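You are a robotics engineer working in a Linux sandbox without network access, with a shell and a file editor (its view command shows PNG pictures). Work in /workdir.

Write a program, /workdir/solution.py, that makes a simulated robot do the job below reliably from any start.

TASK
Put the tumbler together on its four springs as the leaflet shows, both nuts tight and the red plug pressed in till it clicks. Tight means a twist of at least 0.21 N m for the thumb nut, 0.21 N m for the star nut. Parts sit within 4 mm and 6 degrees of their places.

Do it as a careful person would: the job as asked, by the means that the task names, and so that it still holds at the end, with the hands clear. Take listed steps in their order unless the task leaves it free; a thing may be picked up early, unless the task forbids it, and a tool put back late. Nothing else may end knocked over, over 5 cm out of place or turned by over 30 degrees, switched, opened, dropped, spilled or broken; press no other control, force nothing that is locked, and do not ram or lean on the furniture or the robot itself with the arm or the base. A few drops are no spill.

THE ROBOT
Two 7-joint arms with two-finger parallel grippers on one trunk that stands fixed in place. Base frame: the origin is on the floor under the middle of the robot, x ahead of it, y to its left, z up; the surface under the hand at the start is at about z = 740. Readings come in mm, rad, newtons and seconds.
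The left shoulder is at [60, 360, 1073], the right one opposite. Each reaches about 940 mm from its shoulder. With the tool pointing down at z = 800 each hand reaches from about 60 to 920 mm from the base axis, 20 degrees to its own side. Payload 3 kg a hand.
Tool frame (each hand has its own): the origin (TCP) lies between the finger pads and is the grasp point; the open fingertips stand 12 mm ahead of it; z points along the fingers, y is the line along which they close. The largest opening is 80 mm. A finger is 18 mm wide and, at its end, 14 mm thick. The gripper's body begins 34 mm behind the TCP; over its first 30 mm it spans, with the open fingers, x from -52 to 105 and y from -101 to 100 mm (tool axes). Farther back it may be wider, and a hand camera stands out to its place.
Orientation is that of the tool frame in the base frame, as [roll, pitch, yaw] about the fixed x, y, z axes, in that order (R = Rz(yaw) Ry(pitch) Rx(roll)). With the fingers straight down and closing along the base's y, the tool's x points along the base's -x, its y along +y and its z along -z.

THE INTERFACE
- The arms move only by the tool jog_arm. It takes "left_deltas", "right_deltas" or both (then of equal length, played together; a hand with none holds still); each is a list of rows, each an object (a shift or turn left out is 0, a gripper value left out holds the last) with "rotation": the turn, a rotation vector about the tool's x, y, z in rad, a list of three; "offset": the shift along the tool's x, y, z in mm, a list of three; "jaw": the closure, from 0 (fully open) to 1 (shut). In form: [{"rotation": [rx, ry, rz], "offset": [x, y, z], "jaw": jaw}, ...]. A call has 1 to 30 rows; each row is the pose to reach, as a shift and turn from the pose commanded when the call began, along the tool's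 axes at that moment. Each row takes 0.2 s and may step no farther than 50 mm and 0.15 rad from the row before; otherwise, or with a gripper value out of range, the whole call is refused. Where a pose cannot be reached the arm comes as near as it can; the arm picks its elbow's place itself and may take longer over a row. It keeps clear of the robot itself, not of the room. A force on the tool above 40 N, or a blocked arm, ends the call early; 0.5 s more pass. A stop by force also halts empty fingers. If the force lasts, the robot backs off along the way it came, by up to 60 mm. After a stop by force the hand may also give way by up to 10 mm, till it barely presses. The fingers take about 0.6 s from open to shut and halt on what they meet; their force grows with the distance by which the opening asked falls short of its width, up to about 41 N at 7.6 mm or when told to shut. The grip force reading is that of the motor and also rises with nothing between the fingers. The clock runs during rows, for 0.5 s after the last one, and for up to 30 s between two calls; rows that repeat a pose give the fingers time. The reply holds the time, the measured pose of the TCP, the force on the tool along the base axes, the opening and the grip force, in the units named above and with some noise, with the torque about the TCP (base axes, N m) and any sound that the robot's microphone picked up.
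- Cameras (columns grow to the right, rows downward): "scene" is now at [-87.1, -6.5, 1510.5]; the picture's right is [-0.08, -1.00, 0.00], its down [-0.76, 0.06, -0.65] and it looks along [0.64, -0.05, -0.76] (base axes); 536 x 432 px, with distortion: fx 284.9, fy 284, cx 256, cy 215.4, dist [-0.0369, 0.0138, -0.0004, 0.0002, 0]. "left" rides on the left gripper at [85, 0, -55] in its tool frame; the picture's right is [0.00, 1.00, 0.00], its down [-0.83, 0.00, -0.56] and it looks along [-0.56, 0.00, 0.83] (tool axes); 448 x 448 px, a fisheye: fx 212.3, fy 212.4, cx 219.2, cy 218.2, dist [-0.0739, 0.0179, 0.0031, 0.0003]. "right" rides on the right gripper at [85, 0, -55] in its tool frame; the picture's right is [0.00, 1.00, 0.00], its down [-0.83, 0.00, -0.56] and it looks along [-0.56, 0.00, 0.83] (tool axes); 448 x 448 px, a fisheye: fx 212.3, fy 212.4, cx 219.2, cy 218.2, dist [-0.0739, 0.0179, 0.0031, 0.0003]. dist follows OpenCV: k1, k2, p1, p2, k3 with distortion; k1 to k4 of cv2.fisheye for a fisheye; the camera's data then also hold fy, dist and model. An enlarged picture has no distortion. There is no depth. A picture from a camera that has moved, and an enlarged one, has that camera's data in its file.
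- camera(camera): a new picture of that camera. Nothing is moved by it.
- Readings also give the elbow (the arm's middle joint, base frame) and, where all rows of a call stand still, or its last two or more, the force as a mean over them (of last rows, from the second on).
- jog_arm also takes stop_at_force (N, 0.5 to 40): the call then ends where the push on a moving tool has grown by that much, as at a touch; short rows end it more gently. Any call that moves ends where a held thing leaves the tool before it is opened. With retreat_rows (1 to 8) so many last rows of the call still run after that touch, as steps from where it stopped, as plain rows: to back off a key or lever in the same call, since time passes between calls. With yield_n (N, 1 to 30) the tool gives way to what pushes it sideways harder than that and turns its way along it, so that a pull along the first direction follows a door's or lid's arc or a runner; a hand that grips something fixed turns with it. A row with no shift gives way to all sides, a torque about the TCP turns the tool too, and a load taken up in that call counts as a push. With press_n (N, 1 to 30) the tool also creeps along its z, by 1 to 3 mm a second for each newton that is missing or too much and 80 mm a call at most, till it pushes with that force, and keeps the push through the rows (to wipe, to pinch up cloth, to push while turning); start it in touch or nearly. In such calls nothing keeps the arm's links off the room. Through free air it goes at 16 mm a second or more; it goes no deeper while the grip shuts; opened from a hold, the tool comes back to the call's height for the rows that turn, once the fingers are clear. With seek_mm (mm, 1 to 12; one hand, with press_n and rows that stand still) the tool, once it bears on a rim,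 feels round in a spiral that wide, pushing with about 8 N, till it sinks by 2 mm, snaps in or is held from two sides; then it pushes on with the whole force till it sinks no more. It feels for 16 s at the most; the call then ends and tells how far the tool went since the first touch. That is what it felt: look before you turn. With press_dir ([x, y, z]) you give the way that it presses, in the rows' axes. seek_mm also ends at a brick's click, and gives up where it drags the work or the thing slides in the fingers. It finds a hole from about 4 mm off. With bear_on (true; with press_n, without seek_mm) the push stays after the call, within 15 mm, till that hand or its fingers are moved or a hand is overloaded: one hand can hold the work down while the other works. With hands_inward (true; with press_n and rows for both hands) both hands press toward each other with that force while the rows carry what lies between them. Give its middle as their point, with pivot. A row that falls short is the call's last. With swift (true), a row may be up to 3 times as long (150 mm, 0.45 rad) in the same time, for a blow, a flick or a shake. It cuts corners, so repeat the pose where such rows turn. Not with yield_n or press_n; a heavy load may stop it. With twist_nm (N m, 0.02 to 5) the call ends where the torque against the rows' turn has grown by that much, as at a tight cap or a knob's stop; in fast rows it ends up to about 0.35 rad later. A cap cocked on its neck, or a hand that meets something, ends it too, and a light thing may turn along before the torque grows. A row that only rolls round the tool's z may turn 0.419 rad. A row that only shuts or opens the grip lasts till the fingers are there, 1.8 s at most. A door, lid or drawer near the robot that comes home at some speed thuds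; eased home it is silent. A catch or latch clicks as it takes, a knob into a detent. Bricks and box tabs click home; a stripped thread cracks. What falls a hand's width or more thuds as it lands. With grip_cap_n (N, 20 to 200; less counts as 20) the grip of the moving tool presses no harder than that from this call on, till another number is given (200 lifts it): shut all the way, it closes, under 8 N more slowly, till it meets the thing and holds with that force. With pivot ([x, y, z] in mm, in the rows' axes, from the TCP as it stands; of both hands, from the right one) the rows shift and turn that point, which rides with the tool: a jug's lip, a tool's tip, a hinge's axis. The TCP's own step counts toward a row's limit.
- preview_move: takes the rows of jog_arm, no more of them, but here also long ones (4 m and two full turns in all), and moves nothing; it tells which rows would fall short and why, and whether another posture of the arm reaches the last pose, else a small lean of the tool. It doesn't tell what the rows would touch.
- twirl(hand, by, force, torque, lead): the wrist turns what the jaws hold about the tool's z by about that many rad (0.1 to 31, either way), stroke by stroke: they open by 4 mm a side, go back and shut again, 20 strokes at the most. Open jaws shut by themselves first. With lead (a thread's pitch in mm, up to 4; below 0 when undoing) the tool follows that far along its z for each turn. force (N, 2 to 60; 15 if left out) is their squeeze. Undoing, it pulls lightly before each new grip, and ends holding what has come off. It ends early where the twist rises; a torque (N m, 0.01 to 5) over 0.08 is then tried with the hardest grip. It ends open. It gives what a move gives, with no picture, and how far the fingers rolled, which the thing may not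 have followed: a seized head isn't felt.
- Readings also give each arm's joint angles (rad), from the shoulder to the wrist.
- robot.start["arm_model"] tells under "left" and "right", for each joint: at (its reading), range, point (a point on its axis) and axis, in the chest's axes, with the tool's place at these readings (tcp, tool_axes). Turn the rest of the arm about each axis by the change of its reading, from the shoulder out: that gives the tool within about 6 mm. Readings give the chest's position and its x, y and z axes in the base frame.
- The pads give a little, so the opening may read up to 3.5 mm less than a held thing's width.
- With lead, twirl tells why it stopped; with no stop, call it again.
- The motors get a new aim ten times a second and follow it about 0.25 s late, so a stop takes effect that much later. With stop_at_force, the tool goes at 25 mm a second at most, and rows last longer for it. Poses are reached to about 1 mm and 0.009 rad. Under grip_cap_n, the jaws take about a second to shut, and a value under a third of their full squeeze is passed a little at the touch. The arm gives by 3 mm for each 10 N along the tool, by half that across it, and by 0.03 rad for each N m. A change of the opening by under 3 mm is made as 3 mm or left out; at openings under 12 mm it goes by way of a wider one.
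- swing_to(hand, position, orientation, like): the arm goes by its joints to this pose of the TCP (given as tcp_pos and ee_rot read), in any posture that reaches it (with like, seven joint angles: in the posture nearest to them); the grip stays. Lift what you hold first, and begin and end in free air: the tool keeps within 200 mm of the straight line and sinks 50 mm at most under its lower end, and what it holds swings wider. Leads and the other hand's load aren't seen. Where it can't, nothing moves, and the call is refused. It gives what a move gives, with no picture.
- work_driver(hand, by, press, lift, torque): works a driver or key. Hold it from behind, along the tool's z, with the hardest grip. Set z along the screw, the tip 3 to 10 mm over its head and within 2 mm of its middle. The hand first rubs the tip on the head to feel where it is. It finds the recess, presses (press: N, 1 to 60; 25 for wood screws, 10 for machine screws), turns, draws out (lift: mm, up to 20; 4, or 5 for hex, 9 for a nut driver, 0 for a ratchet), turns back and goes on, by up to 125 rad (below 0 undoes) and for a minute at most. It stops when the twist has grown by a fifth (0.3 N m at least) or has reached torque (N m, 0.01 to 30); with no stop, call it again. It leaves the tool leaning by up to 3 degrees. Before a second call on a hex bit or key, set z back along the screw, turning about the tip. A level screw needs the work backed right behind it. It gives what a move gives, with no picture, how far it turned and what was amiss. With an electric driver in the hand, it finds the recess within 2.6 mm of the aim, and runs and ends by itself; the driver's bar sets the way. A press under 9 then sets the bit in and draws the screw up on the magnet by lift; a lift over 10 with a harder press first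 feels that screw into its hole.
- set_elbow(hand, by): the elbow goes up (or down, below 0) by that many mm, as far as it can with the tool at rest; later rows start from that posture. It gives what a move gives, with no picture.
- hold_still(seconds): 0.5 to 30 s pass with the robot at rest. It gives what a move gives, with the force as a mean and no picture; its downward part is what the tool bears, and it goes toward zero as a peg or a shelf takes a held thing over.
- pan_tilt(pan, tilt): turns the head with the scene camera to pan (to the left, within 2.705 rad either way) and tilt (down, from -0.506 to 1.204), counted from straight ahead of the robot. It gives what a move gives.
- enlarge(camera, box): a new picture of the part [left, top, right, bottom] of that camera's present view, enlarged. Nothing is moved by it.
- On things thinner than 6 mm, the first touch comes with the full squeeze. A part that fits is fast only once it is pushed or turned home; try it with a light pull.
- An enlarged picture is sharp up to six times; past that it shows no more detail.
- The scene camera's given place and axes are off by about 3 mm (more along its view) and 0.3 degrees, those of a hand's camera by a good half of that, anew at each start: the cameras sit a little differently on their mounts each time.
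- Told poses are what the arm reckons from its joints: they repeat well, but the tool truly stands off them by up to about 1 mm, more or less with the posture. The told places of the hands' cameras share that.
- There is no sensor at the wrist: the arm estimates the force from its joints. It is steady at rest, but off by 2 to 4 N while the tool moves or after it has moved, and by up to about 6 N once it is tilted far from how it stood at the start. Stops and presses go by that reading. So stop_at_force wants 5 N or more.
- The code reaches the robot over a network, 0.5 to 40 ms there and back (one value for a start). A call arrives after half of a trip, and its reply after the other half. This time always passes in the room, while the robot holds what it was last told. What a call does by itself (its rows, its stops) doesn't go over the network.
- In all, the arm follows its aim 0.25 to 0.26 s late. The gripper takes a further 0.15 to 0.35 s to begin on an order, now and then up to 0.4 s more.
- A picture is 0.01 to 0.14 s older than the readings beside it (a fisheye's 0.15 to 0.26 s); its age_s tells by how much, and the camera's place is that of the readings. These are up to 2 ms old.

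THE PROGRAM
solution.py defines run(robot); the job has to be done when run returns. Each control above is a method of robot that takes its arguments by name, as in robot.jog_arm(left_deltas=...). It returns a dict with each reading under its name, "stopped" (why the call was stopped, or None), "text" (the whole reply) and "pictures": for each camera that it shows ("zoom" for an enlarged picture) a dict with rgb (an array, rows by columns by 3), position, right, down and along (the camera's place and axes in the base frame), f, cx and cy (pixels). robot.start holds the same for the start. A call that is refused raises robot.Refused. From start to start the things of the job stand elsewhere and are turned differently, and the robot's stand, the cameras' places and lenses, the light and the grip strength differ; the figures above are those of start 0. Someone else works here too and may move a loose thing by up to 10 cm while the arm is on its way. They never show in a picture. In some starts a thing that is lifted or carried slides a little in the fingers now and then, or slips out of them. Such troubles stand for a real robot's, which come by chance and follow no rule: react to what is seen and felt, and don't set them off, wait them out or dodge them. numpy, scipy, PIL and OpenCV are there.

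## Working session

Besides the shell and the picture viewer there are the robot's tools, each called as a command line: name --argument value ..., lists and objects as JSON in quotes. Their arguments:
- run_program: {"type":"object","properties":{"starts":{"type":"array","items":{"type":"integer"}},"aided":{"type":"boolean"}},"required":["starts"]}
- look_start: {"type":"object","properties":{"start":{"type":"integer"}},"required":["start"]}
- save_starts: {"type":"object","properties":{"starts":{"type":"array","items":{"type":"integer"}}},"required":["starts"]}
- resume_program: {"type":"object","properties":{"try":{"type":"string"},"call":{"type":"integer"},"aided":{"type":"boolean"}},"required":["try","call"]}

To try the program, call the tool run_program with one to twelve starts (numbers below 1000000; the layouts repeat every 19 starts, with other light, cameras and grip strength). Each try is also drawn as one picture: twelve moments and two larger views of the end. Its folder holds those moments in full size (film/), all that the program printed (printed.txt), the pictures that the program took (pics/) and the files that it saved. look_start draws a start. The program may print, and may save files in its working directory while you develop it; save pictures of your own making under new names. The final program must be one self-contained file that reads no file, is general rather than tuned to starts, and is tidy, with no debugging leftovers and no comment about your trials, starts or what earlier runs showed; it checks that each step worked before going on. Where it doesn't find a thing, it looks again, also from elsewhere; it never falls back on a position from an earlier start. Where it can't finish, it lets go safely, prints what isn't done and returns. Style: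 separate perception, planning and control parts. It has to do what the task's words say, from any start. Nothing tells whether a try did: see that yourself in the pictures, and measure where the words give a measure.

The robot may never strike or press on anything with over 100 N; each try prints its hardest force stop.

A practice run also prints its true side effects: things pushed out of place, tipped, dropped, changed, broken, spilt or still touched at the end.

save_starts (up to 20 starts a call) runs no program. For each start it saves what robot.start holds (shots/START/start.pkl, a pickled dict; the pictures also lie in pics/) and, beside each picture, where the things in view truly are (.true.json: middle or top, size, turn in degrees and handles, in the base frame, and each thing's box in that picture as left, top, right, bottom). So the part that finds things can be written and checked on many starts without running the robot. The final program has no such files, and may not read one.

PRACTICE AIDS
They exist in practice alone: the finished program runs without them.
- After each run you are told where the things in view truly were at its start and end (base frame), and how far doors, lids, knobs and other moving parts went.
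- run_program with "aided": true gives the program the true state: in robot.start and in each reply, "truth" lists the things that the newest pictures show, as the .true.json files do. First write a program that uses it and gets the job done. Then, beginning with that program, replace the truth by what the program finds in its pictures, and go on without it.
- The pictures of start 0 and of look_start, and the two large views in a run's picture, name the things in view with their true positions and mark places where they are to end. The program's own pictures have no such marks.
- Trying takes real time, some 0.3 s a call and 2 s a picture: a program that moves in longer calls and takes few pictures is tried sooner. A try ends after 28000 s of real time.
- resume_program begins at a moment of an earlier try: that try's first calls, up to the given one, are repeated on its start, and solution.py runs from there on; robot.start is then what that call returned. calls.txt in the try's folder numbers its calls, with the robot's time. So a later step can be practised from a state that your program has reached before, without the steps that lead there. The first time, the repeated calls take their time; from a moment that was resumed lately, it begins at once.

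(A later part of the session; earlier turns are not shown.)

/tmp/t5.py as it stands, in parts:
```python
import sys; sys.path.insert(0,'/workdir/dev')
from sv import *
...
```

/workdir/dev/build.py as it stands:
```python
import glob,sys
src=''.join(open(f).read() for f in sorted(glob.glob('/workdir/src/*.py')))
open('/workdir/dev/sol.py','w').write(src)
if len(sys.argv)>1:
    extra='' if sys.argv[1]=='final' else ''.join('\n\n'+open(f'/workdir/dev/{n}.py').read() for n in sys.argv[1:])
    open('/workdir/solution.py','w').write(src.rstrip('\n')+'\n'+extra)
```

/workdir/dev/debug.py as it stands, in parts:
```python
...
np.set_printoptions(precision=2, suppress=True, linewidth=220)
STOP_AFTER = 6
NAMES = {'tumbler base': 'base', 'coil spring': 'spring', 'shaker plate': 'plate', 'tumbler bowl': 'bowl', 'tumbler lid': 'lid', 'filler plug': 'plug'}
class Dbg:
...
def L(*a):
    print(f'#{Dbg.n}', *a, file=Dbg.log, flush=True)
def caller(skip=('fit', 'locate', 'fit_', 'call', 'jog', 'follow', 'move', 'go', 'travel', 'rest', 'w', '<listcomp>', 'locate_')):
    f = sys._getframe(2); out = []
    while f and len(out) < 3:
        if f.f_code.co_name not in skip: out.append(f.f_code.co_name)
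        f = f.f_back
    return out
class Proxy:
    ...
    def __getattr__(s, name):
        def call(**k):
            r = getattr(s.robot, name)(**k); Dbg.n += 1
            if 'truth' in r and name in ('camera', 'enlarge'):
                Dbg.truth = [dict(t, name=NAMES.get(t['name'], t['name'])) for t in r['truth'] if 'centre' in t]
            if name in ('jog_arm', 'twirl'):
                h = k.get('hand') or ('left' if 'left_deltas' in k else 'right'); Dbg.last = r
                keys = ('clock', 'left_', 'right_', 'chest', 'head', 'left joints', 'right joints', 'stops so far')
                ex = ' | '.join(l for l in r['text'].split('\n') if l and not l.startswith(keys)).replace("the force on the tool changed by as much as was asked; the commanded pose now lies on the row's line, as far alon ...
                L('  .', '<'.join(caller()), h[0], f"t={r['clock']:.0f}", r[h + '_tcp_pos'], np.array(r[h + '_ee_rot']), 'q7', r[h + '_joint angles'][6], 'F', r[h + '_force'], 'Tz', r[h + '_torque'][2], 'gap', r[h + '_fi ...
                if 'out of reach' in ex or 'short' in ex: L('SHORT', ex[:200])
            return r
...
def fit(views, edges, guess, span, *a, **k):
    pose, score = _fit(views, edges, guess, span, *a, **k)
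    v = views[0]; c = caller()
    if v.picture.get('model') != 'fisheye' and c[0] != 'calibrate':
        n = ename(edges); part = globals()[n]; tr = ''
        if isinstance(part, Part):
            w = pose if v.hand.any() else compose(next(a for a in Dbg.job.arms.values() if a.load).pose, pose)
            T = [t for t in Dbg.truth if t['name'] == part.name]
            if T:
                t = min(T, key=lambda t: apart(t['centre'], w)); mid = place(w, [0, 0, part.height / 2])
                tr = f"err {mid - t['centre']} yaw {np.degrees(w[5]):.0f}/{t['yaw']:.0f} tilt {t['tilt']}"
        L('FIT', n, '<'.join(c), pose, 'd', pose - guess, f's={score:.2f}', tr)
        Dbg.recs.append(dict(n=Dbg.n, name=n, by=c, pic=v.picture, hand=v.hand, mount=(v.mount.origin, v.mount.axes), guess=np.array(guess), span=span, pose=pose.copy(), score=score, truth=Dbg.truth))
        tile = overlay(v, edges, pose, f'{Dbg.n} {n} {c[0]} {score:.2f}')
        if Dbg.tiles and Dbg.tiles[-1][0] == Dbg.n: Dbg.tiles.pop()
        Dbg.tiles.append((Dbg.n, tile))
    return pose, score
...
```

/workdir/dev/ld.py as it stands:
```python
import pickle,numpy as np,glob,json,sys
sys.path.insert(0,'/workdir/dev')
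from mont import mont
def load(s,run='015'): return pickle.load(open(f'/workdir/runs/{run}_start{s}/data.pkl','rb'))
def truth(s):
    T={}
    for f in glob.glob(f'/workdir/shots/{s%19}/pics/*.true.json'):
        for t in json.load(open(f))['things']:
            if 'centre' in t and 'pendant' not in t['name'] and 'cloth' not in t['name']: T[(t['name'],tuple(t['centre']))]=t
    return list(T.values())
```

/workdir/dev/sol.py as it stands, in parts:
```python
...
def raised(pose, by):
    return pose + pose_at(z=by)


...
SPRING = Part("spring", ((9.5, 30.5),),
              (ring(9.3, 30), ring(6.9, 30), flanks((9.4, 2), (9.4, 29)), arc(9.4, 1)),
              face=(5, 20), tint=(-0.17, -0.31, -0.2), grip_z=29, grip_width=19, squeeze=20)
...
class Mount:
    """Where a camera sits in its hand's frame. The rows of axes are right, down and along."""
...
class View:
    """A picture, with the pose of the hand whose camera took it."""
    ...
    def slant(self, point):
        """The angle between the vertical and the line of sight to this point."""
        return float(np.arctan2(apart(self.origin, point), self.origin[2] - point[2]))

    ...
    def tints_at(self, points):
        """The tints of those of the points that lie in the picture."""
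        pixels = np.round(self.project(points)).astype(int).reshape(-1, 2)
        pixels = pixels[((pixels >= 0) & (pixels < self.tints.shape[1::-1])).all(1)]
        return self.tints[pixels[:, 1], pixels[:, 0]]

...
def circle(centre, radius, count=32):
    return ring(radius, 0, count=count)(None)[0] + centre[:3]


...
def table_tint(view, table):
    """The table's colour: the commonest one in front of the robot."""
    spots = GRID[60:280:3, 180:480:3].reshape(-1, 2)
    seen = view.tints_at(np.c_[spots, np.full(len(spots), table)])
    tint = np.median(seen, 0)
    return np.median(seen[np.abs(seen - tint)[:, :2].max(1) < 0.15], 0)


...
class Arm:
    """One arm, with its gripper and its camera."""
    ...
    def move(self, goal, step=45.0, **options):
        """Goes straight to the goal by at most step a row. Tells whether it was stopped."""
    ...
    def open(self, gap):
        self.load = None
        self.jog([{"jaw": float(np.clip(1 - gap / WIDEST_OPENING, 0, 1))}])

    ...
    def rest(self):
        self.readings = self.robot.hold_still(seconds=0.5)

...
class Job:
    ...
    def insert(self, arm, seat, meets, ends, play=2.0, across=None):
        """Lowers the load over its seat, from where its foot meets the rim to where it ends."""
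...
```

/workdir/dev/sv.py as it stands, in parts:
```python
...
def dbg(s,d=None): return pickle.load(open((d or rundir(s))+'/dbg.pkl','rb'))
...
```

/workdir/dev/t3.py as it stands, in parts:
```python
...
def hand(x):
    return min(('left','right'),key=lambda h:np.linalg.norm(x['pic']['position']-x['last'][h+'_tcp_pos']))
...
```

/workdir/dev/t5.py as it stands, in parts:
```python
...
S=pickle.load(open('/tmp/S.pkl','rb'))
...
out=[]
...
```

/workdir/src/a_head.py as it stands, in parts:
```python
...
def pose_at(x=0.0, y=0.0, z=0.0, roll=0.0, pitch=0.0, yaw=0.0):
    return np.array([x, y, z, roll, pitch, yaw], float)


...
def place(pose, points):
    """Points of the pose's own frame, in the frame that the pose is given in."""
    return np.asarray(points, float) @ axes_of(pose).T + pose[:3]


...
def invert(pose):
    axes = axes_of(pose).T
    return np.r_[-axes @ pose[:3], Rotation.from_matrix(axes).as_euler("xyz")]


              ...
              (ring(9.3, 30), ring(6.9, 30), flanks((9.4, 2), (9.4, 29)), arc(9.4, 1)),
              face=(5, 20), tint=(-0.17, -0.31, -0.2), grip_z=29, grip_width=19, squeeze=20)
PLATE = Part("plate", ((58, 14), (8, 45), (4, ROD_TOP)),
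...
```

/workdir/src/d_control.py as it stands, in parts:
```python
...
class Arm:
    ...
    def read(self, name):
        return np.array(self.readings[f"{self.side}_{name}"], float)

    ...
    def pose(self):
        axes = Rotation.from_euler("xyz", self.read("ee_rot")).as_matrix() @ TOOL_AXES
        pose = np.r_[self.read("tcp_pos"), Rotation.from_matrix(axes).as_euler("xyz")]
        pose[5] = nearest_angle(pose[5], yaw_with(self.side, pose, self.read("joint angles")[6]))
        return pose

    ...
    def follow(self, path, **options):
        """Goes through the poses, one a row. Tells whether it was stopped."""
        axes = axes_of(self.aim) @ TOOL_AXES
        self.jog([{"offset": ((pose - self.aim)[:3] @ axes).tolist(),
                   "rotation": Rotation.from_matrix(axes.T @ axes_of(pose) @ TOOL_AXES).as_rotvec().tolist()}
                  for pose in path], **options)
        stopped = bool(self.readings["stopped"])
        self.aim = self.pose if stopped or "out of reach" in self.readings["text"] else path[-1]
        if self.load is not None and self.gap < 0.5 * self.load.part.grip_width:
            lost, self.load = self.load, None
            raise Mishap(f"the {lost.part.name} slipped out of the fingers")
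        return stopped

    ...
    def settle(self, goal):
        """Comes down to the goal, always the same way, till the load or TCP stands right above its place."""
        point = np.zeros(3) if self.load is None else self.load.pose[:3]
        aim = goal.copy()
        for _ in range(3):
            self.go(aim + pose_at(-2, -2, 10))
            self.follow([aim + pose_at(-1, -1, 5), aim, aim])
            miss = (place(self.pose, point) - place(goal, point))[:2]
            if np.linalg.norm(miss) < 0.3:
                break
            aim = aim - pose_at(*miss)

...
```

```bash
cd /workdir; cat dev/sv.py; cat /tmp/t5.py; cat > /tmp/t8.py <<'EOF'
import sys,glob,pickle; sys.path.insert(0,'/workdir/dev')
from sol import *
import dataclasses
np.set_printoptions(precision=2,suppress=True,linewidth=200)
for face in [(5,20),(8.3,22),(8.1,26),(8.1,30)]:
    P=dataclasses.replace(SPRING,face=face); out=[];out2=[]
    for f in sorted(glob.glob('/workdir/runs/021*/dbg.pkl')):
        D=pickle.load(open(f,'rb')); S=D['surveys'][1]
        vs=[View(p,h,Mount(o,a)) for p,h,o,a in S['views']]; ts=[table_tint(v,740) for v in vs]
        sp=[]
        for r in D['recs']:
            if r['name']=='SPRING' and r['by'][0]=='inspect' and r['score']>.45:
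                v=View(r['pic'],r['hand'],Mount(*r['mount']))
                k=0 if abs(r['mount'][0]-S['views'][0][2]).max()<1e-6 else 2
                seen=v.tints_at(circle(raised(r['pose'],face[1]),face[0])); out.append(np.median(seen,0)-ts[k])
        for n,p in S['loose']:
            if n=='spring':
                st=sorted(zip(vs,ts),key=lambda s:s[0].slant(p))[:3]
                out2.append(np.median([np.median(v.tints_at(circle(raised(p,face[1]),face[0])),0)-t for v,t in st],0))
    print(face,'inspect',np.mean(out,0),np.std(out,0),np.min(out,0),np.max(out,0),'| survey',np.mean(out2,0),np.std(out2,0))
EOF
python /tmp/t8.py
```

```text
# offline access to surveys saved by the debug layer
import sys,glob,pickle,json,time
sys.path.insert(0,'/workdir/dev')
from sol import *
import sol
np.set_printoptions(precision=2, suppress=True, linewidth=220)
NAMES = {'tumbler base': 'base', 'coil spring': 'spring', 'shaker plate': 'plate', 'tumbler bowl': 'bowl', 'tumbler lid': 'lid', 'filler plug': 'plug'}
def rundir(s): return sorted(glob.glob(f'/workdir/runs/*_start{s}'))[-1]
def dbg(s,d=None): return pickle.load(open((d or rundir(s))+'/dbg.pkl','rb'))
def views(S): return [View(p,h,Mount(o,a)) for p,h,o,a in S['views']]
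def truth(s):
    import ld
    return [(NAMES.get(t['name'],t['name']),np.array(t['centre']),t.get('yaw')) for t in ld.truth(s%19)]
def check(s,found):
    T=truth(s); out=[]; worst=0
    used=set()
    for n,p in found:
        c=[(apart(p,c),i) for i,(m,c,_) in enumerate(T) if m==n]
        d,i=min(c)
        if d>10: out.append(f'FALSE {n} {p[:2].round()}')
        else: used.add(i); worst=max(worst,d)
    out+=[f'MISS {n} {c[:2]}' for i,(n,c,_) in enumerate(T) if i not in used]
    return round(worst,1),out
STARTS=[19,20]+list(range(22,38))
import sys; sys.path.insert(0,'/workdir/dev')
from sv import *
from multiprocessing import Pool
def job(a):
    s,k=a; t=time.time()
    S=dbg(s)['surveys'][k]; V=views(S); tn=[table_tint(v,S['table']) for v in V]; H=carve(V,tn,S['table']); sp=footprints(H)
    F=identify(V,tn,sp,[(p,S['table']) for p in KIT],[]); t=time.time()-t
    T=truth(s); marg={}
    for p in set(KIT):
        C=[(mismatch(V,tn,p,pose_at(*c,S['table']),r)[0],min((apart(cc,c),n) for n,cc,_ in T)) for c,r in sp]
        tr=[c for c,(d,n) in C if d<14 and n==p.name]; fa=[c for c,(d,n) in C if d>=14]
        marg[p.name]=(max(tr) if tr else 9,min(fa+[9]))
    for x in F:
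        if x: erase(H,x)
    if k==1: pickle.dump(dict(H=H,loose=[(x.part.name,x.pose) for x in F[1:] if x],base=F[0].pose,table=S['table']),open(f'/tmp/W{s%19}.pkl','wb'))
    return s,k,check(s,[(x.part.name,x.pose) for x in F if x]),round(t,1),marg
with Pool(2) as P: R=P.map(job,[(s,k) for s in STARTS for k in (0,1)])
print([r[:4] for r in R if r[2][1] or r[2][0]>6], max(r[3] for r in R))
for n in R[0][4]:
    a=np.array([r[4][n] for r in R]); print(n,'true',np.percentile(a[:,0],[50,90,100]),'false',np.percentile(a[:,1],[0,10,50]),'margin',np.sort(a[:,1]-a[:,0])[:3])
(5, 20) inspect [ 0.   -0.02 -1.75] [0.03 0.07 0.36] [-0.07 -0.19 -2.49] [ 0.08  0.13 -1.08] | survey [-0.16 -0.3  -0.22] [0.02 0.02 0.09]
(8.3, 22) inspect [-0.2  -0.37  0.16] [0.01 0.01 0.16] [-0.22 -0.4  -0.13] [-0.2  -0.33  0.52] | survey [-0.13 -0.27 -0.14] [0.02 0.02 0.08]
(8.1, 26) inspect [-0.2  -0.37  0.19] [0.01 0.01 0.15] [-0.22 -0.4  -0.08] [-0.19 -0.33  0.56] | survey [-0.13 -0.26 -0.1 ] [0.01 0.02 0.08]
(8.1, 30) inspect [-0.2  -0.37  0.2 ] [0.01 0.01 0.14] [-0.22 -0.39 -0.11] [-0.19 -0.33  0.58] | survey [-0.1  -0.22 -0.09] [0.02 0.03 0.1 ]
```

```bash
cd /workdir; python - <<'EOF'
import re
def sub(f,a,b,n=1):
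    s=open(f).read(); assert s.count(a)>=1,(f,a); open(f,'w').write(s.replace(a,b) if n==0 else s.replace(a,b,n))
sub('src/a_head.py','face=(5, 20), tint=(-0.17, -0.31, -0.2)','face=(8.3, 22), tint=(-0.16, -0.31, -0.05)')
sub('src/d_control.py','''        if self.load is not None and self.gap < 0.5 * self.load.part.grip_width:
''','''        if self.load is not None and ("left the tool" in str(self.readings["stopped"])
                                      or self.gap < 0.5 * self.load.part.grip_width):
''')
sub('src/d_control.py','''            if np.linalg.norm(miss) < 0.3:
                break
            aim = aim - pose_at(*miss)''','''            if np.linalg.norm(miss) < 0.4:
                break
            aim = aim - 0.6 * pose_at(*miss)''')
sub('dev/debug.py','STOP_AFTER = 6','STOP_AFTER = 99')
sub('dev/debug.py','truth=Dbg.truth))','truth=Dbg.truth, held=[(a.pose, a.load.pose.copy(), a.gap) for a in Dbg.job.arms.values() if a.load]))')
sub('dev/debug.py','''        L('FIT', n,''','''                if not v.hand.any(): tr += f" inhand {place(invert(next(a for a in Dbg.job.arms.values() if a.load).pose), t['centre'])}"
        L('FIT', n,''')
sub('dev/debug.py',"""'gap', r[h + '_finger_gap'], ex)""","""'gap', r[h + '_finger_gap'], ex)
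                if 'left the tool' in ex: L('SLIP', '<'.join(caller()), r[h + '_tcp_pos'])""")
EOF
python dev/build.py debug; python -c "import ast;ast.parse(open('solution.py').read())"
```

```text
(no output)
```

run_program --starts '[39,40,41,42,43,44,45,46]' --aided true

```text
start 39: the program ran to its end; ended at 320 s after 204 calls; force stops 0; side effects: none; picture: runs/024_start39/film.png
truly, at the start (base frame, mm): tumbler base middle [629.0, -15.0, 776.0], turned 5.0 degrees; coil spring middle [701.0, -129.0, 755.0], turned -19.0 degrees; coil spring middle [753.0, -59.0, 755.0], turned -151.0 degrees; coil spring middle [753.0, 9.0, 755.0], turned -33.0 degrees; coil spring middle [724.0, -299.0, 755.0], turned -88.0 degrees; shaker plate middle [711.0, 166.0, 796.0], turned -98.0 degrees; tumbler bowl middle [389.0, 43.0, 770.0], turned 99.0 degrees; clamp washer middle [600.0, -140.0, 744.0], turned 7.0 degrees; tumbler lid middle [452.0, -211.0, 751.0], turned 55.0 degrees; thumb nut middle [724.0, -188.0, 747.0], turned -67.0 degrees; star nut middle [634.0, -248.0, 749.0], turned 50.0 degrees; filler plug middle [366.0, -79.0, 749.0], turned -21.0 degrees; copper fan pendant middle [613.0, 325.0, 770.0], turned -90.0 degrees; gold fan pendant middle [577.0, 325.0, 770.0], turned -90.0 degrees; black fan pendant middle [649.0, 325.0, 770.0], turned -90.0 degrees; black fan pendant middle [541.0, 325.0, 770.0], turned -90.0 degrees
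truly, at the end (base frame, mm): tumbler base middle [629.0, -15.0, 776.0], turned 5.0 degrees; coil spring middle [597.0, 12.0, 815.0], turned -34.0 degrees; coil spring middle [753.0, -59.0, 755.0], turned -151.0 degrees; coil spring middle [753.0, 9.0, 755.0], turned -33.0 degrees; coil spring middle [656.0, 17.0, 815.0], turned -92.0 degrees; shaker plate middle [711.0, 166.0, 796.0], turned -98.0 degrees; tumbler bowl middle [389.0, 43.0, 770.0], turned 99.0 degrees; clamp washer middle [600.0, -140.0, 744.0], turned 7.0 degrees; tumbler lid middle [452.0, -211.0, 751.0], turned 55.0 degrees; rubber washer middle [896.0, -277.0, 744.0], turned -27.0 degrees; thumb nut middle [724.0, -188.0, 747.0], turned -67.0 degrees; star nut middle [634.0, -248.0, 749.0], turned 50.0 degrees; filler plug middle [366.0, -79.0, 749.0], turned -21.0 degrees; leaflet middle [894.0, -25.0, 873.0], turned -90.0 degrees; hook bar middle [497.0, 530.0, 748.0], turned -90.0 degrees; copper fan pendant middle [505.0, 325.0, 770.0], turned -90.0 degrees
While trying to fit the spring: the right hand cannot get where it should.
While trying to fit the spring: the right hand cannot get where it should.
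While trying to fit the spring: the right hand cannot get where it should.
While trying to fit the spring: the right hand cannot get where it should.
While trying to fit the spring: the right hand cannot get where it should.
While trying to fit the spring: the right hand cannot get where it should.
Stopped: could not fit the spring. Not fitted: spring, spring, plate, bowl, clamp washer, thumb nut, lid, rubber washer, star nut, plug.
The hands could not be cleared: the right hand cannot get where it should.
calls 204 real 417 fitted 2

start 40: the program ran to its end; ended at 826 s after 433 calls; force stops 0; side effects: none; picture: runs/024_start40/film.png
truly, at the start (base frame, mm): tumbler base middle [734.0, 64.0, 776.0], turned -78.0 degrees; coil spring middle [532.0, 112.0, 755.0], turned -140.0 degrees; coil spring middle [780.0, -67.0, 755.0], turned 85.0 degrees; coil spring middle [854.0, 81.0, 755.0], turned -39.0 degrees; coil spring middle [616.0, 103.0, 755.0], turned -2.0 degrees; shaker plate middle [792.0, 300.0, 796.0], turned 87.0 degrees; tumbler bowl middle [616.0, 263.0, 770.0], turned -35.0 degrees; clamp washer middle [528.0, -96.0, 744.0], turned 93.0 degrees; tumbler lid middle [655.0, -115.0, 751.0], turned -90.0 degrees; rubber washer middle [823.0, -183.0, 744.0], turned 13.0 degrees; thumb nut middle [832.0, -69.0, 747.0], turned -102.0 degrees; star nut middle [770.0, -248.0, 749.0], turned 49.0 degrees; filler plug middle [474.0, 129.0, 749.0], turned 171.0 degrees; copper fan pendant middle [605.0, 425.0, 770.0], turned -90.0 degrees; black fan pendant middle [641.0, 425.0, 770.0], turned -90.0 degrees; gold fan pendant middle [677.0, 425.0, 770.0], turned -90.0 degrees
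truly, at the end (base frame, mm): tumbler base middle [734.0, 64.0, 776.0], turned -78.0 degrees; coil spring middle [769.0, 40.0, 815.0], turned -168.0 degrees; coil spring middle [699.0, 86.0, 815.0], turned 67.0 degrees; coil spring middle [854.0, 81.0, 755.0], turned -39.0 degrees; coil spring middle [757.0, 99.0, 815.0], turned -50.0 degrees; shaker plate middle [792.0, 300.0, 796.0], turned 87.0 degrees; tumbler bowl middle [616.0, 263.0, 770.0], turned -35.0 degrees; clamp washer middle [528.0, -96.0, 744.0], turned 93.0 degrees; tumbler lid middle [655.0, -115.0, 751.0], turned -90.0 degrees; rubber washer middle [823.0, -183.0, 744.0], turned 13.0 degrees; thumb nut middle [832.0, -69.0, 747.0], turned -102.0 degrees; star nut middle [770.0, -248.0, 749.0], turned 49.0 degrees; filler plug middle [474.0, 129.0, 749.0], turned 171.0 degrees; copper fan pendant middle [605.0, 425.0, 770.0], turned -90.0 degrees; hook bar middle [597.0, 630.0, 748.0], turned -90.0 degrees; black fan pendant middle [641.0, 425.0, 770.0], turned -90.0 degrees
While trying to fit the spring: no hand can get at the spring.
While trying to fit the spring: no hand can get at the spring.
While trying to fit the spring: no hand can get at the spring.
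While trying to fit the spring: no hand can get at the spring.
While trying to fit the spring: no hand can get at the spring.
While trying to fit the spring: no hand can get at the spring.
Stopped: could not fit the spring. Not fitted: spring, plate, bowl, clamp washer, thumb nut, lid, rubber washer, star nut, plug.
calls 433 real 1020 fitted 3

start 41: the program ran to its end; ended at 1548 s after 844 calls; force stops 0; side effects: none; picture: runs/024_start41/film.png
truly, at the start (base frame, mm): tumbler base middle [690.0, 25.0, 776.0], turned -90.0 degrees; coil spring middle [554.0, 99.0, 755.0], turned -77.0 degrees; coil spring middle [842.0, -135.0, 755.0], turned 112.0 degrees; coil spring middle [765.0, -336.0, 755.0], turned -118.0 degrees; coil spring middle [854.0, 78.0, 755.0], turned -30.0 degrees; shaker plate middle [802.0, 195.0, 796.0], turned -86.0 degrees; tumbler bowl middle [602.0, 237.0, 770.0], turned -171.0 degrees; clamp washer middle [788.0, -87.0, 744.0], turned 164.0 degrees; tumbler lid middle [638.0, -151.0, 751.0], turned -81.0 degrees; rubber washer middle [834.0, -182.0, 744.0], turned 152.0 degrees; thumb nut middle [837.0, 25.0, 747.0], turned 168.0 degrees; star nut middle [765.0, -214.0, 749.0], turned -149.0 degrees; filler plug middle [449.0, -81.0, 749.0], turned -44.0 degrees; copper fan pendant middle [605.0, 375.0, 770.0], turned -90.0 degrees; black fan pendant middle [641.0, 375.0, 770.0], turned -90.0 degrees; cloth middle [696.0, -417.0, 756.0], its own corners [[649.0, -510.0, 752.0], [700.0, -499.0, 755.0], [692.0, -310.0, 741.0], [630.0, -403.0, 741.0]], 28% lying open
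truly, at the end (base frame, mm): tumbler base middle [690.0, 25.0, 776.0], turned -90.0 degrees; shaker plate middle [690.0, 24.0, 877.0], turned 90.0 degrees; tumbler bowl middle [689.0, 24.0, 865.0], turned -174.0 degrees; clamp washer middle [690.0, 25.0, 874.0], turned -122.0 degrees; tumbler lid middle [691.0, 24.0, 901.0], turned -87.0 degrees; rubber washer middle [690.0, 25.0, 917.0], turned -175.0 degrees; thumb nut middle [690.0, 24.0, 886.0], turned -167.0 degrees; star nut middle [690.0, 24.0, 930.0], turned 164.0 degrees; filler plug middle [692.0, -16.0, 902.0], turned 39.0 degrees; hook bar middle [597.0, 580.0, 748.0], turned -90.0 degrees; copper fan pendant middle [605.0, 375.0, 770.0], turned -90.0 degrees; black fan pendant middle [641.0, 375.0, 770.0], turned -90.0 degrees
While trying to fit the clamp washer: the fingers missed the clamp washer.
The tumbler is put together.
calls 844 real 2208 fitted 12

start 42: the program ran to its end; ended at 341 s after 240 calls; force stops 0; side effects: none; picture: runs/024_start42/film.png
truly, at the start (base frame, mm): tumbler base middle [612.0, -7.0, 776.0], turned 87.0 degrees; coil spring middle [434.0, -60.0, 755.0], turned 134.0 degrees; coil spring middle [535.0, -120.0, 755.0], turned 90.0 degrees; coil spring middle [662.0, -119.0, 755.0], turned -47.0 degrees; coil spring middle [762.0, -32.0, 755.0], turned -88.0 degrees; shaker plate middle [715.0, 153.0, 796.0], turned -87.0 degrees; tumbler bowl middle [491.0, 180.0, 770.0], turned -16.0 degrees; clamp washer middle [716.0, -170.0, 744.0], turned -143.0 degrees; tumbler lid middle [581.0, -249.0, 751.0], turned -175.0 degrees; rubber washer middle [801.0, -339.0, 744.0], turned -13.0 degrees; thumb nut middle [698.0, -292.0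, 747.0], turned -81.0 degrees; star nut middle [847.0, -279.0, 749.0], turned 154.0 degrees; filler plug middle [381.0, -30.0, 749.0], turned 80.0 degrees; copper fan pendant middle [613.0, 325.0, 770.0], turned -90.0 degrees; black fan pendant middle [649.0, 325.0, 770.0], turned -90.0 degrees; gold fan pendant middle [577.0, 325.0, 770.0], turned -90.0 degrees
truly, at the end (base frame, mm): tumbler base middle [612.0, -7.0, 776.0], turned 87.0 degrees; coil spring middle [584.0, 23.0, 815.0], turned 131.0 degrees; coil spring middle [580.0, -36.0, 815.0], turned 85.0 degrees; coil spring middle [639.0, -39.0, 815.0], turned -57.0 degrees; coil spring middle [762.0, -32.0, 755.0], turned -88.0 degrees; shaker plate middle [715.0, 153.0, 796.0], turned -87.0 degrees; tumbler bowl middle [491.0, 180.0, 770.0], turned -16.0 degrees; clamp washer middle [716.0, -170.0, 744.0], turned -143.0 degrees; tumbler lid middle [581.0, -249.0, 751.0], turned -175.0 degrees; rubber washer middle [801.0, -339.0, 744.0], turned -13.0 degrees; thumb nut middle [698.0, -292.0, 747.0], turned -81.0 degrees; star nut middle [847.0, -279.0, 749.0], turned 154.0 degrees; filler plug middle [381.0, -30.0, 749.0], turned 80.0 degrees; leaflet middle [894.0, -25.0, 873.0], turned -90.0 degrees; hook bar middle [497.0, 530.0, 748.0], turned -90.0 degrees; copper fan pendant middle [505.0, 325.0, 770.0], turned -90.0 degrees
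While trying to fit the spring: the right hand cannot get where it should.
While trying to fit the spring: the right hand cannot get where it should.
While trying to fit the spring: the right hand cannot get where it should.
While trying to fit the spring: the right hand cannot get where it should.
While trying to fit the spring: the right hand cannot get where it should.
While trying to fit the spring: the right hand cannot get where it should.
Stopped: could not fit the spring. Not fitted: spring, plate, bowl, clamp washer, thumb nut, lid, rubber washer, star nut, plug.
The hands could not be cleared: the right hand cannot get where it should.
calls 240 real 443 fitted 3

start 43: the program ran to its end; ended at 1329 s after 731 calls; force stops 0; side effects: none; picture: runs/024_start43/film.png
truly, at the start (base frame, mm): tumbler base middle [679.0, 74.0, 776.0], turned -91.0 degrees; coil spring middle [846.0, 16.0, 755.0], turned -83.0 degrees; coil spring middle [462.0, 177.0, 755.0], turned -179.0 degrees; coil spring middle [488.0, 57.0, 755.0], turned 16.0 degrees; coil spring middle [793.0, 49.0, 755.0], turned -154.0 degrees; shaker plate middle [800.0, 228.0, 796.0], turned -87.0 degrees; tumbler bowl middle [655.0, 265.0, 770.0], turned -90.0 degrees; clamp washer middle [568.0, -11.0, 744.0], turned 150.0 degrees; tumbler lid middle [598.0, -132.0, 751.0], turned -89.0 degrees; rubber washer middle [751.0, -185.0, 744.0], turned -165.0 degrees; thumb nut middle [551.0, 97.0, 747.0], turned -125.0 degrees; star nut middle [792.0, -264.0, 749.0], turned 179.0 degrees; filler plug middle [799.0, -59.0, 749.0], turned -141.0 degrees; copper fan pendant middle [605.0, 425.0, 770.0], turned -90.0 degrees; black fan pendant middle [641.0,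 425.0, 770.0], turned -90.0 degrees; gold fan pendant middle [677.0, 425.0, 770.0], turned -90.0 degrees
truly, at the end (base frame, mm): tumbler base middle [679.0, 74.0, 776.0], turned -91.0 degrees; coil spring middle [648.0, 45.0, 815.0], turned -71.0 degrees; coil spring middle [708.0, 43.0, 815.0], turned 155.0 degrees; coil spring middle [710.0, 102.0, 815.0], turned 21.0 degrees; coil spring middle [651.0, 104.0, 815.0], turned -137.0 degrees; shaker plate middle [679.0, 74.0, 877.0], turned -92.0 degrees; tumbler bowl middle [678.0, 74.0, 865.0], turned -91.0 degrees; clamp washer middle [679.0, 73.0, 874.0], turned -160.0 degrees; tumbler lid middle [679.0, 74.0, 901.0], turned -90.0 degrees; rubber washer middle [679.0, 74.0, 917.0], turned -118.0 degrees; thumb nut middle [679.0, 74.0, 886.0], turned -166.0 degrees; star nut middle [679.0, 74.0, 930.0], turned 150.0 degrees; filler plug middle [679.0, 34.0, 902.0], turned -18.0 degrees; copper fan pendant middle [605.0, 425.0, 770.0], turned -90.0 degrees; hook bar middle [597.0, 630.0, 748.0], turned -90.0 degrees; black fan pendant middle [641.0, 425.0, 770.0], turned -90.0 degrees
The tumbler is put together.
calls 731 real 1930 fitted 12

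start 44: the program ran to its end; ended at 1252 s after 689 calls; force stops 0; side effects: none; picture: runs/024_start44/film.png
truly, at the start (base frame, mm): tumbler base middle [576.0, 53.0, 776.0], turned -88.0 degrees; coil spring middle [447.0, 153.0, 755.0], turned 148.0 degrees; coil spring middle [441.0, -68.0, 755.0], turned 80.0 degrees; coil spring middle [695.0, -288.0, 755.0], turned 97.0 degrees; coil spring middle [729.0, -135.0, 755.0], turned -142.0 degrees; shaker plate middle [703.0, 262.0, 796.0], turned -99.0 degrees; tumbler bowl middle [464.0, 279.0, 770.0], turned 119.0 degrees; clamp washer middle [379.0, 94.0, 744.0], turned -80.0 degrees; tumbler lid middle [572.0, -122.0, 751.0], turned -84.0 degrees; rubber washer middle [718.0, -187.0, 744.0], turned 156.0 degrees; thumb nut middle [759.0, -76.0, 747.0], turned 103.0 degrees; star nut middle [797.0, -243.0, 749.0], turned 9.0 degrees; filler plug middle [450.0, 93.0, 749.0], turned 109.0 degrees; cloth middle [596.0, -367.0, 756.0], its own corners [[550.0, -460.0, 752.0], [600.0, -449.0, 755.0], [592.0, -260.0, 741.0], [530.0, -353.0, 741.0]], 28% lying open; gold fan pendant middle [577.0, 425.0, 770.0], turned -90.0 degrees; copper fan pendant middle [613.0, 425.0, 770.0], turned -90.0 degrees
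truly, at the end (base frame, mm): tumbler base middle [576.0, 53.0, 776.0], turned -89.0 degrees; coil spring middle [606.0, 24.0, 815.0], turned 138.0 degrees; coil spring middle [606.0, 83.0, 815.0], turned 90.0 degrees; coil spring middle [547.0, 83.0, 815.0], turned 96.0 degrees; coil spring middle [547.0, 23.0, 815.0], turned -135.0 degrees; shaker plate middle [576.0, 53.0, 877.0], turned -90.0 degrees; tumbler bowl middle [576.0, 53.0, 865.0], turned 117.0 degrees; clamp washer middle [577.0, 53.0, 874.0], turned -81.0 degrees; tumbler lid middle [576.0, 54.0, 901.0], turned -88.0 degrees; rubber washer middle [576.0, 54.0, 917.0], turned 159.0 degrees; thumb nut middle [576.0, 53.0, 886.0], turned 85.0 degrees; star nut middle [576.0, 53.0, 930.0], turned -10.0 degrees; filler plug middle [577.0, 14.0, 902.0], turned 42.0 degrees; copper fan pendant middle [505.0, 425.0, 770.0], turned -90.0 degrees; black fan pendant middle [541.0, 425.0, 770.0], turned -90.0 degrees; hook bar middle [497.0, 630.0, 748.0], turned -90.0 degrees
The tumbler is put together.
calls 689 real 1845 fitted 12

start 45: the program ran to its end; ended at 1720 s after 980 calls; force stops 0; side effects: none; picture: runs/024_start45/film.png
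truly, at the start (base frame, mm): tumbler base middle [555.0, 89.0, 776.0], turned -101.0 degrees; coil spring middle [672.0, 89.0, 755.0], turned -107.0 degrees; coil spring middle [393.0, 82.0, 755.0], turned 55.0 degrees; coil spring middle [765.0, -176.0, 755.0], turned 142.0 degrees; coil spring middle [730.0, 98.0, 755.0], turned -161.0 degrees; shaker plate middle [716.0, 285.0, 796.0], turned 80.0 degrees; tumbler bowl middle [519.0, 284.0, 770.0], turned -69.0 degrees; clamp washer middle [560.0, -187.0, 744.0], turned 16.0 degrees; tumbler lid middle [436.0, -101.0, 751.0], turned 76.0 degrees; rubber washer middle [654.0, -84.0, 744.0], turned 156.0 degrees; thumb nut middle [694.0, 31.0, 747.0], turned 89.0 degrees; star nut middle [727.0, -87.0, 749.0], turned -71.0 degrees; filler plug middle [656.0, -30.0, 749.0], turned -148.0 degrees; black fan pendant middle [541.0, 425.0, 770.0], turned -90.0 degrees; copper fan pendant middle [505.0, 425.0, 770.0], turned -90.0 degrees; gold fan pendant middle [577.0, 425.0, 770.0], turned -90.0 degrees
truly, at the end (base frame, mm): tumbler base middle [555.0, 89.0, 776.0], turned -102.0 degrees; shaker plate middle [555.0, 89.0, 877.0], turned 166.0 degrees; tumbler bowl middle [555.0, 89.0, 865.0], turned -74.0 degrees; tumbler lid middle [554.0, 89.0, 901.0], turned -105.0 degrees; rubber washer middle [554.0, 88.0, 917.0], turned 148.0 degrees; star nut middle [555.0, 89.0, 930.0], turned -110.0 degrees; filler plug middle [544.0, 50.0, 902.0], turned -34.0 degrees; copper fan pendant middle [505.0, 425.0, 770.0], turned -90.0 degrees; black fan pendant middle [541.0, 425.0, 770.0], turned -90.0 degrees; hook bar middle [497.0, 630.0, 748.0], turned -90.0 degrees; gold fan pendant middle [577.0, 425.0, 770.0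], turned -90.0 degrees; copper fan pendant middle [613.0, 425.0, 770.0], turned -90.0 degrees; rack foot middle [605.0, 630.0, 859.0], turned -90.0 degrees; cloth middle [596.0, -367.0, 756.0], its own corners [[549.0, -460.0, 752.0], [600.0, -449.0, 755.0], [592.0, -260.0, 741.0], [530.0, -353.0, 741.0]], 28% lying open; black fan pendant middle [649.0, 425.0, 770.0], turned -90.0 degrees
While trying to fit the plate: the base is not where it was.
While trying to fit the plate: the base is not where it was.
While trying to fit the plate: the base is not where it was.
While trying to fit the plug: the plug is not where it was seen.
The tumbler is put together.
calls 980 real 2470 fitted 12

start 46: the program ran to its end; ended at 1333 s after 756 calls; force stops 1, the hardest at 40 N; side effects: none; picture: runs/024_start46/film.png
truly, at the start (base frame, mm): tumbler base middle [590.0, 25.0, 776.0], turned -90.0 degrees; coil spring middle [600.0, -210.0, 755.0], turned 87.0 degrees; coil spring middle [395.0, -11.0, 755.0], turned -139.0 degrees; coil spring middle [761.0, 11.0, 755.0], turned -133.0 degrees; coil spring middle [460.0, -11.0, 755.0], turned 38.0 degrees; shaker plate middle [725.0, 200.0, 796.0], turned -90.0 degrees; tumbler bowl middle [566.0, 218.0, 770.0], turned -82.0 degrees; clamp washer middle [706.0, -21.0, 744.0], turned 149.0 degrees; tumbler lid middle [483.0, -184.0, 751.0], turned -96.0 degrees; rubber washer middle [458.0, 83.0, 744.0], turned 57.0 degrees; thumb nut middle [742.0, -155.0, 747.0], turned 66.0 degrees; star nut middle [765.0, 100.0, 749.0], turned 172.0 degrees; filler plug middle [374.0, 33.0, 749.0], turned 1.0 degrees; copper fan pendant middle [505.0, 375.0, 770.0], turned -90.0 degrees;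 black fan pendant middle [541.0, 375.0, 770.0], turned -90.0 degrees; gold fan pendant middle [577.0, 375.0, 770.0], turned -90.0 degrees
truly, at the end (base frame, mm): tumbler base middle [590.0, 25.0, 776.0], turned -90.0 degrees; coil spring middle [620.0, 54.0, 815.0], turned 89.0 degrees; coil spring middle [619.0, -5.0, 815.0], turned -136.0 degrees; coil spring middle [560.0, -5.0, 815.0], turned -129.0 degrees; coil spring middle [561.0, 55.0, 815.0], turned 41.0 degrees; shaker plate middle [591.0, 25.0, 877.0], turned -91.0 degrees; tumbler bowl middle [590.0, 24.0, 865.0], turned -85.0 degrees; clamp washer middle [590.0, 25.0, 874.0], turned 152.0 degrees; tumbler lid middle [590.0, 25.0, 901.0], turned -92.0 degrees; rubber washer middle [591.0, 25.0, 917.0], turned 57.0 degrees; thumb nut middle [591.0, 25.0, 886.0], turned 34.0 degrees; star nut middle [591.0, 25.0, 930.0], turned 134.0 degrees; filler plug middle [589.0, -15.0, 902.0], turned 71.0 degrees; hook bar middle [497.0, 580.0, 748.0], turned -90.0 degrees; copper fan pendant middle [505.0, 375.0, 770.0], turned -90.0 degrees; black fan pendant middle [541.0, 375.0, 770.0], turned -90.0 degrees
The tumbler is put together.
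calls 756 real 1989 fitted 12
```

```bash
cd /workdir; for s in 39 42; do n=$(grep -n MISHAP runs/024_start$s/log.txt | head -1 | cut -d: -f1); sed -n "$((n-12)),$((n+6))p" runs/024_start$s/log.txt | cut -c1-330; echo; done
```

```text
#179   . settle<insert<fit_spring r t=290 [595.1, 8.4, 856.2] [-3.14 -0.01  2.55] q7 1.801 F [0.7, -0.2, 1.2] Tz -0.12 gap 19.5 
#180   . settle<insert<fit_spring r t=292 [597.0, 11.5, 846.1] [-3.14 -0.01  2.55] q7 1.803 F [-0.3, -0.6, 0.9] Tz 0.02 gap 19.5 
#181   . lower<insert<fit_spring r t=294 [596.8, 11.5, 829.3] [-3.14 -0.01  2.55] q7 1.808 F [-0.3, -2.1, 3.1] Tz 0.06 gap 19.5 stopped in row 10 (right hand): TOUCH
#182   . open<let_go<fit_spring r t=295 [596.8, 11.5, 829.3] [-3.14 -0.01  2.55] q7 1.808 F [-0.3, -2.0, 3.3] Tz 0.05 gap 31.6 
#183   . let_go<fit_spring<fit_next r t=297 [596.4, 11.2, 929.1] [-3.14 -0.01  2.55] q7 1.768 F [-0.4, -1.0, -1.5] Tz -0.01 gap 31.6 
#185 FIT SPRING confirm<fit_next<retry [596.04  12.13 800.6    0.     0.     0.09] d [-0.67  0.53  0.    0.    0.    0.  ] s=0.58 err [-0.96  0.13  0.85] yaw 5/-34 tilt 0
#185 STATE base:[629.0, -15.0, 776.0]/5/0 spring:[597.0, 12.0, 815.0]/-34/0 spring:[656.0, 17.0, 815.0]/-92/0
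#185 >> fit_next real 390
#186   . send<look_down_on<inspect r t=307 [668.8, 16.2, 929.2] [-3.14  0.   -2.32] q7 0.283 F [0.2, -1.7, 1.7] Tz 0.07 gap 31.6 right hand out of reach, approached as far as the arm can: row 13 (row 13: joint 1 at its end (1 is at the shoulder); short by 5.0 mm and 0.105 rad)
#186 SHORT right hand out of reach, approached as far as the arm can: row 13 (row 13: joint 1 at its end (1 is at the shoulder); short by 5.0 mm and 0.105 rad)
#187   . send<look_down_on<inspect r t=308 [671.3, 14.8, 929.6] [-3.14  0.   -2.29] q7 0.243 F [-2.0, -0.9, 2.1] Tz 0.08 gap 31.6 right hand out of reach, approached as far as the arm can: row 2 (row 2: joint 1 at its end (1 is at the shoulder); short by 4.0 mm and 0.087 rad)
#187 SHORT right hand out of reach, approached as far as the arm can: row 2 (row 2: joint 1 at its end (1 is at the shoulder); short by 4.0 mm and 0.087 rad)
#187 MISHAP fit_next the right hand cannot get where it should
#187 >> survey  real 404
#188   . open<survey<retry l t=308 [379.7, 519.8, 1100.4] [3.14 0.   1.94] q7 -1.991 F [-0.9, 0.2, 0.6] Tz 0.08 gap 80.0 
#189   . survey<retry<run r t=309 [671.7, 13.0, 945.5] [-3.14  0.   -2.29] q7 0.239 F [-0.8, 0.0, -0.6] Tz -0.14 gap 31.6 right hand out of reach, approached as far as the arm can: row 2 (row 2: joint 1 at its end (1 is at the shoulder); short by 19.0 mm and 0.0 rad)
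#189 SHORT right hand out of reach, approached as far as the arm can: row 2 (row 2: joint 1 at its end (1 is at the shoulder); short by 19.0 mm and 0.0 rad)
#190   . survey<retry<run r t=310 [672.1, 12.7, 957.7] [-3.14  0.   -2.29] q7 0.23 F [-0.8, 0.1, 0.6] Tz -0.06 gap 31.6 right hand out of reach, approached as far as the arm can: row 1 (row 1: joint 1 at its end (1 is at the shoulder); short by 9.0 mm and 0.0 rad)
#190 SHORT right hand out of reach, approached as far as the arm can: row 1 (row 1: joint 1 at its end (1 is at the shoulder); short by 9.0 mm and 0.0 rad)

#215   . settle<insert<fit_spring r t=316 [636.6, -41.1, 857.5] [-3.14 -0.   -0.58] q7 -1.466 F [-0.8, 0.5, -0.1] Tz -0.12 gap 18.1 
#216   . settle<insert<fit_spring r t=317 [638.5, -38.7, 846.9] [ 3.14 -0.   -0.58] q7 -1.464 F [0.4, 0.1, -1.1] Tz 0.1 gap 18.1 
#217   . lower<insert<fit_spring r t=320 [639.0, -38.5, 829.6] [-3.14 -0.   -0.58] q7 -1.459 F [-0.6, 0.1, 1.8] Tz 0.14 gap 18.1 
#218   . open<let_go<fit_spring r t=321 [639.0, -38.7, 828.8] [-3.14 -0.   -0.58] q7 -1.459 F [-0.3, 0.7, -0.4] Tz -0.01 gap 30.2 
#219   . let_go<fit_spring<fit_next r t=322 [638.1, -39.4, 928.7] [-3.14 -0.   -0.58] q7 -1.496 F [-0.9, 0.0, 0.7] Tz 0.05 gap 30.2 
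#221 FIT SPRING confirm<fit_next<retry [639.4  -38.63 800.1    0.     0.     1.51] d [ 0.48 -0.12  0.    0.    0.    0.  ] s=0.58 err [0.4  0.37 0.35] yaw 87/-57 tilt 0
#221 STATE base:[612.0, -7.0, 776.0]/87/0 spring:[584.0, 23.0, 815.0]/131/0 spring:[580.0, -36.0, 815.0]/85/0 spring:[639.0, -39.0, 815.0]/-57/0
#221 >> fit_next real 423
#222   . send<look_down_on<inspect r t=328 [680.6, 7.8, 928.9] [-3.14  0.01 -0.77] q7 -1.306 F [1.8, 0.3, 0.3] Tz 0.08 gap 30.2 right hand out of reach, approached as far as the arm can: row 3 (row 3: joint 1 at its end (1 is at the shoulder); short by 19.0 mm and 0.052 rad)
#222 SHORT right hand out of reach, approached as far as the arm can: row 3 (row 3: joint 1 at its end (1 is at the shoulder); short by 19.0 mm and 0.052 rad)
#223   . send<look_down_on<inspect r t=329 [680.8, 7.4, 929.3] [-3.14  0.   -0.77] q7 -1.306 F [1.7, 0.1, 0.3] Tz 0.09 gap 30.2 right hand out of reach, approached as far as the arm can: row 1 (row 1: joint 1 at its end (1 is at the shoulder); short by 36.0 mm and 0.105 rad)
#223 SHORT right hand out of reach, approached as far as the arm can: row 1 (row 1: joint 1 at its end (1 is at the shoulder); short by 36.0 mm and 0.105 rad)
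#223 MISHAP fit_next the right hand cannot get where it should
#223 >> survey  real 431
#224   . open<survey<retry l t=330 [380.1, 520.1, 1100.0] [ 3.14 -0.    1.94] q7 -1.979 F [-0.8, 0.7, 2.2] Tz 0.19 gap 80.0 
#225   . survey<retry<run r t=331 [681.2, 5.9, 952.7] [-3.14  0.   -0.77] q7 -1.314 F [-1.1, 1.1, 0.1] Tz -0.02 gap 30.2 right hand out of reach, approached as far as the arm can: row 2 (row 2: joint 1 at its end (1 is at the shoulder); short by 12.0 mm and 0.0 rad)
#225 SHORT right hand out of reach, approached as far as the arm can: row 2 (row 2: joint 1 at its end (1 is at the shoulder); short by 12.0 mm and 0.0 rad)
#226   . survey<retry<run r t=331 [681.2, 3.8, 965.7] [-3.13 -0.   -0.78] q7 -1.306 F [0.0, 0.8, -0.3] Tz -0.14 gap 30.2 right hand out of reach, approached as far as the arm can: row 1 (row 1: joint 1 at its end (1 is at the shoulder); short by 7.0 mm and 0.0 rad)
#226 SHORT right hand out of reach, approached as far as the arm can: row 1 (row 1: joint 1 at its end (1 is at the shoulder); short by 7.0 mm and 0.0 rad)
```

View /workdir/runs/024_start44/film.png

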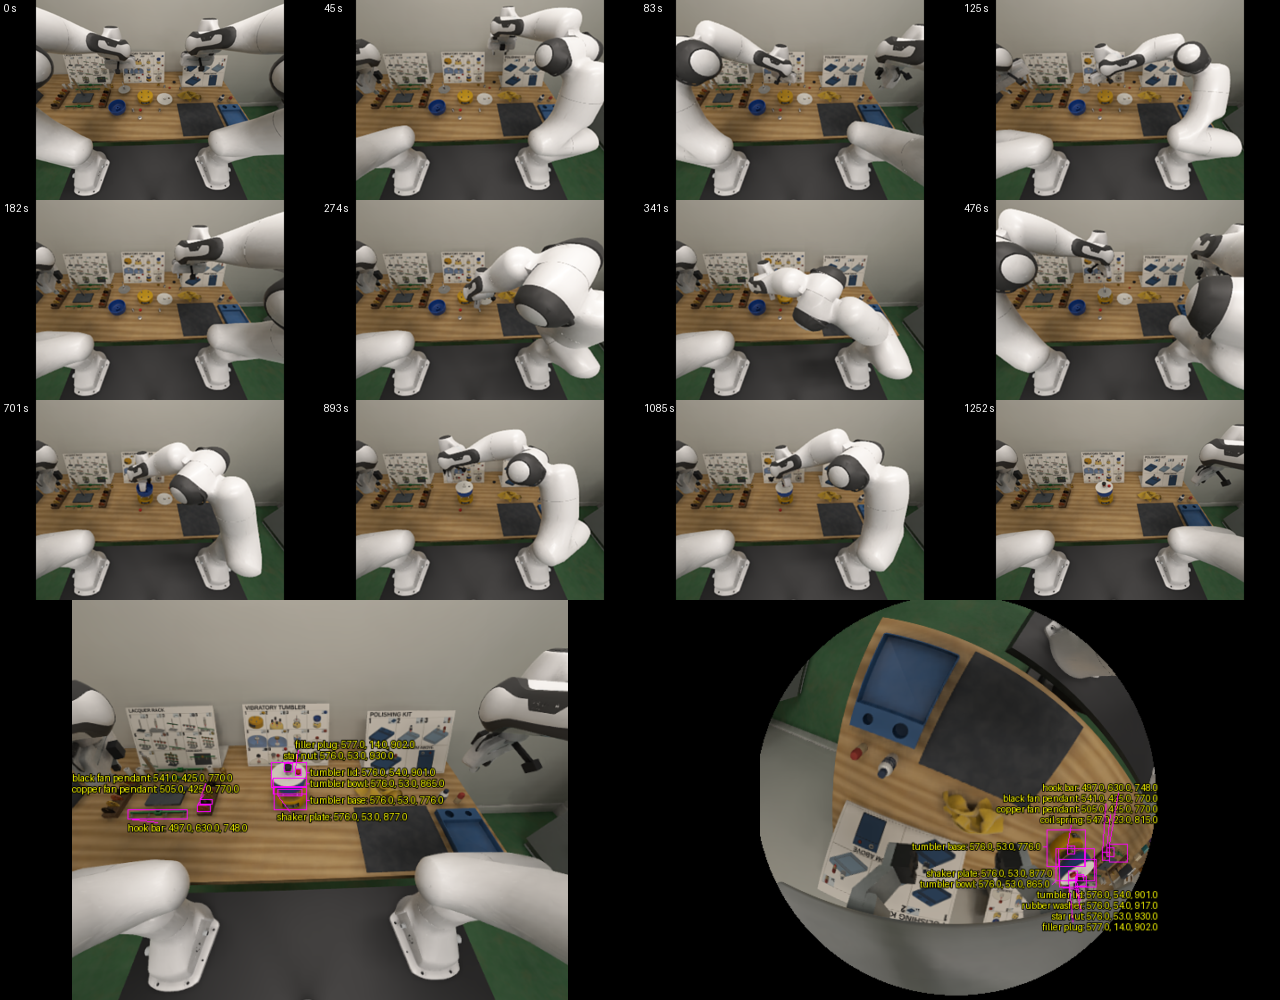

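```bash
cd /workdir; cat > dev/p1.py <<'EOF'
np.set_printoptions(precision=2, suppress=True, linewidth=220)
def run(robot):
    import pickle, time
    robot.start['pictures'] = robot.camera(camera='right')['pictures']
    arm = Arm(robot, 'right')
    def st(tag):
        print(tag, f"t={arm.readings['clock']:.1f}", arm.pose, arm.read('joint angles'), arm.read('elbow'), (arm.readings['stopped'] or '')[:60], [l for l in arm.readings['text'].split('\n') if 'elbow' in l and not l.startswith(('left', 'right_'))])
    arm.rest(); st('now')
    t=time.time(); arm.readings = robot.set_elbow(hand='right', by=200); st('elbow'); print(time.time()-t)
    try: arm.readings = robot.set_elbow(hand='right', by=200); st('elbow')
    except robot.Refused as e: print('refused', e)
    arm.aim = arm.pose
    for g in [(680, 10, 930, 0), (680, 10, 930, -2), (680, 10, 930, 2), (680, 10, 930, 3.5), (680,10,930,0), (400,-100,900,0), (400,-100,900,3), (380,-520,1100,1.2), (380,-520,1100,-1.2), (700, 0, 950, -1.2), (700, 0, 950, 0)]:
        arm.move(pose_at(*g[:3], yaw=g[3])); st(str(g))
    arm.readings = robot.set_elbow(hand='right', by=200); st('elbow')
EOF
python dev/build.py p1; python - <<'EOF'
import pickle
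s=pickle.load(open('/workdir/shots/0/start.pkl','rb'))
for h in ('left','right'): print([j['range'] for j in (s['arm_model'][h]['joints'] if 'joints' in s['arm_model'][h] else s['arm_model'][h])])
EOF
```

```text
Traceback (most recent call last):
  File "<stdin>", line 3, in <module>
TypeError: string indices must be integers, not 'str'
```

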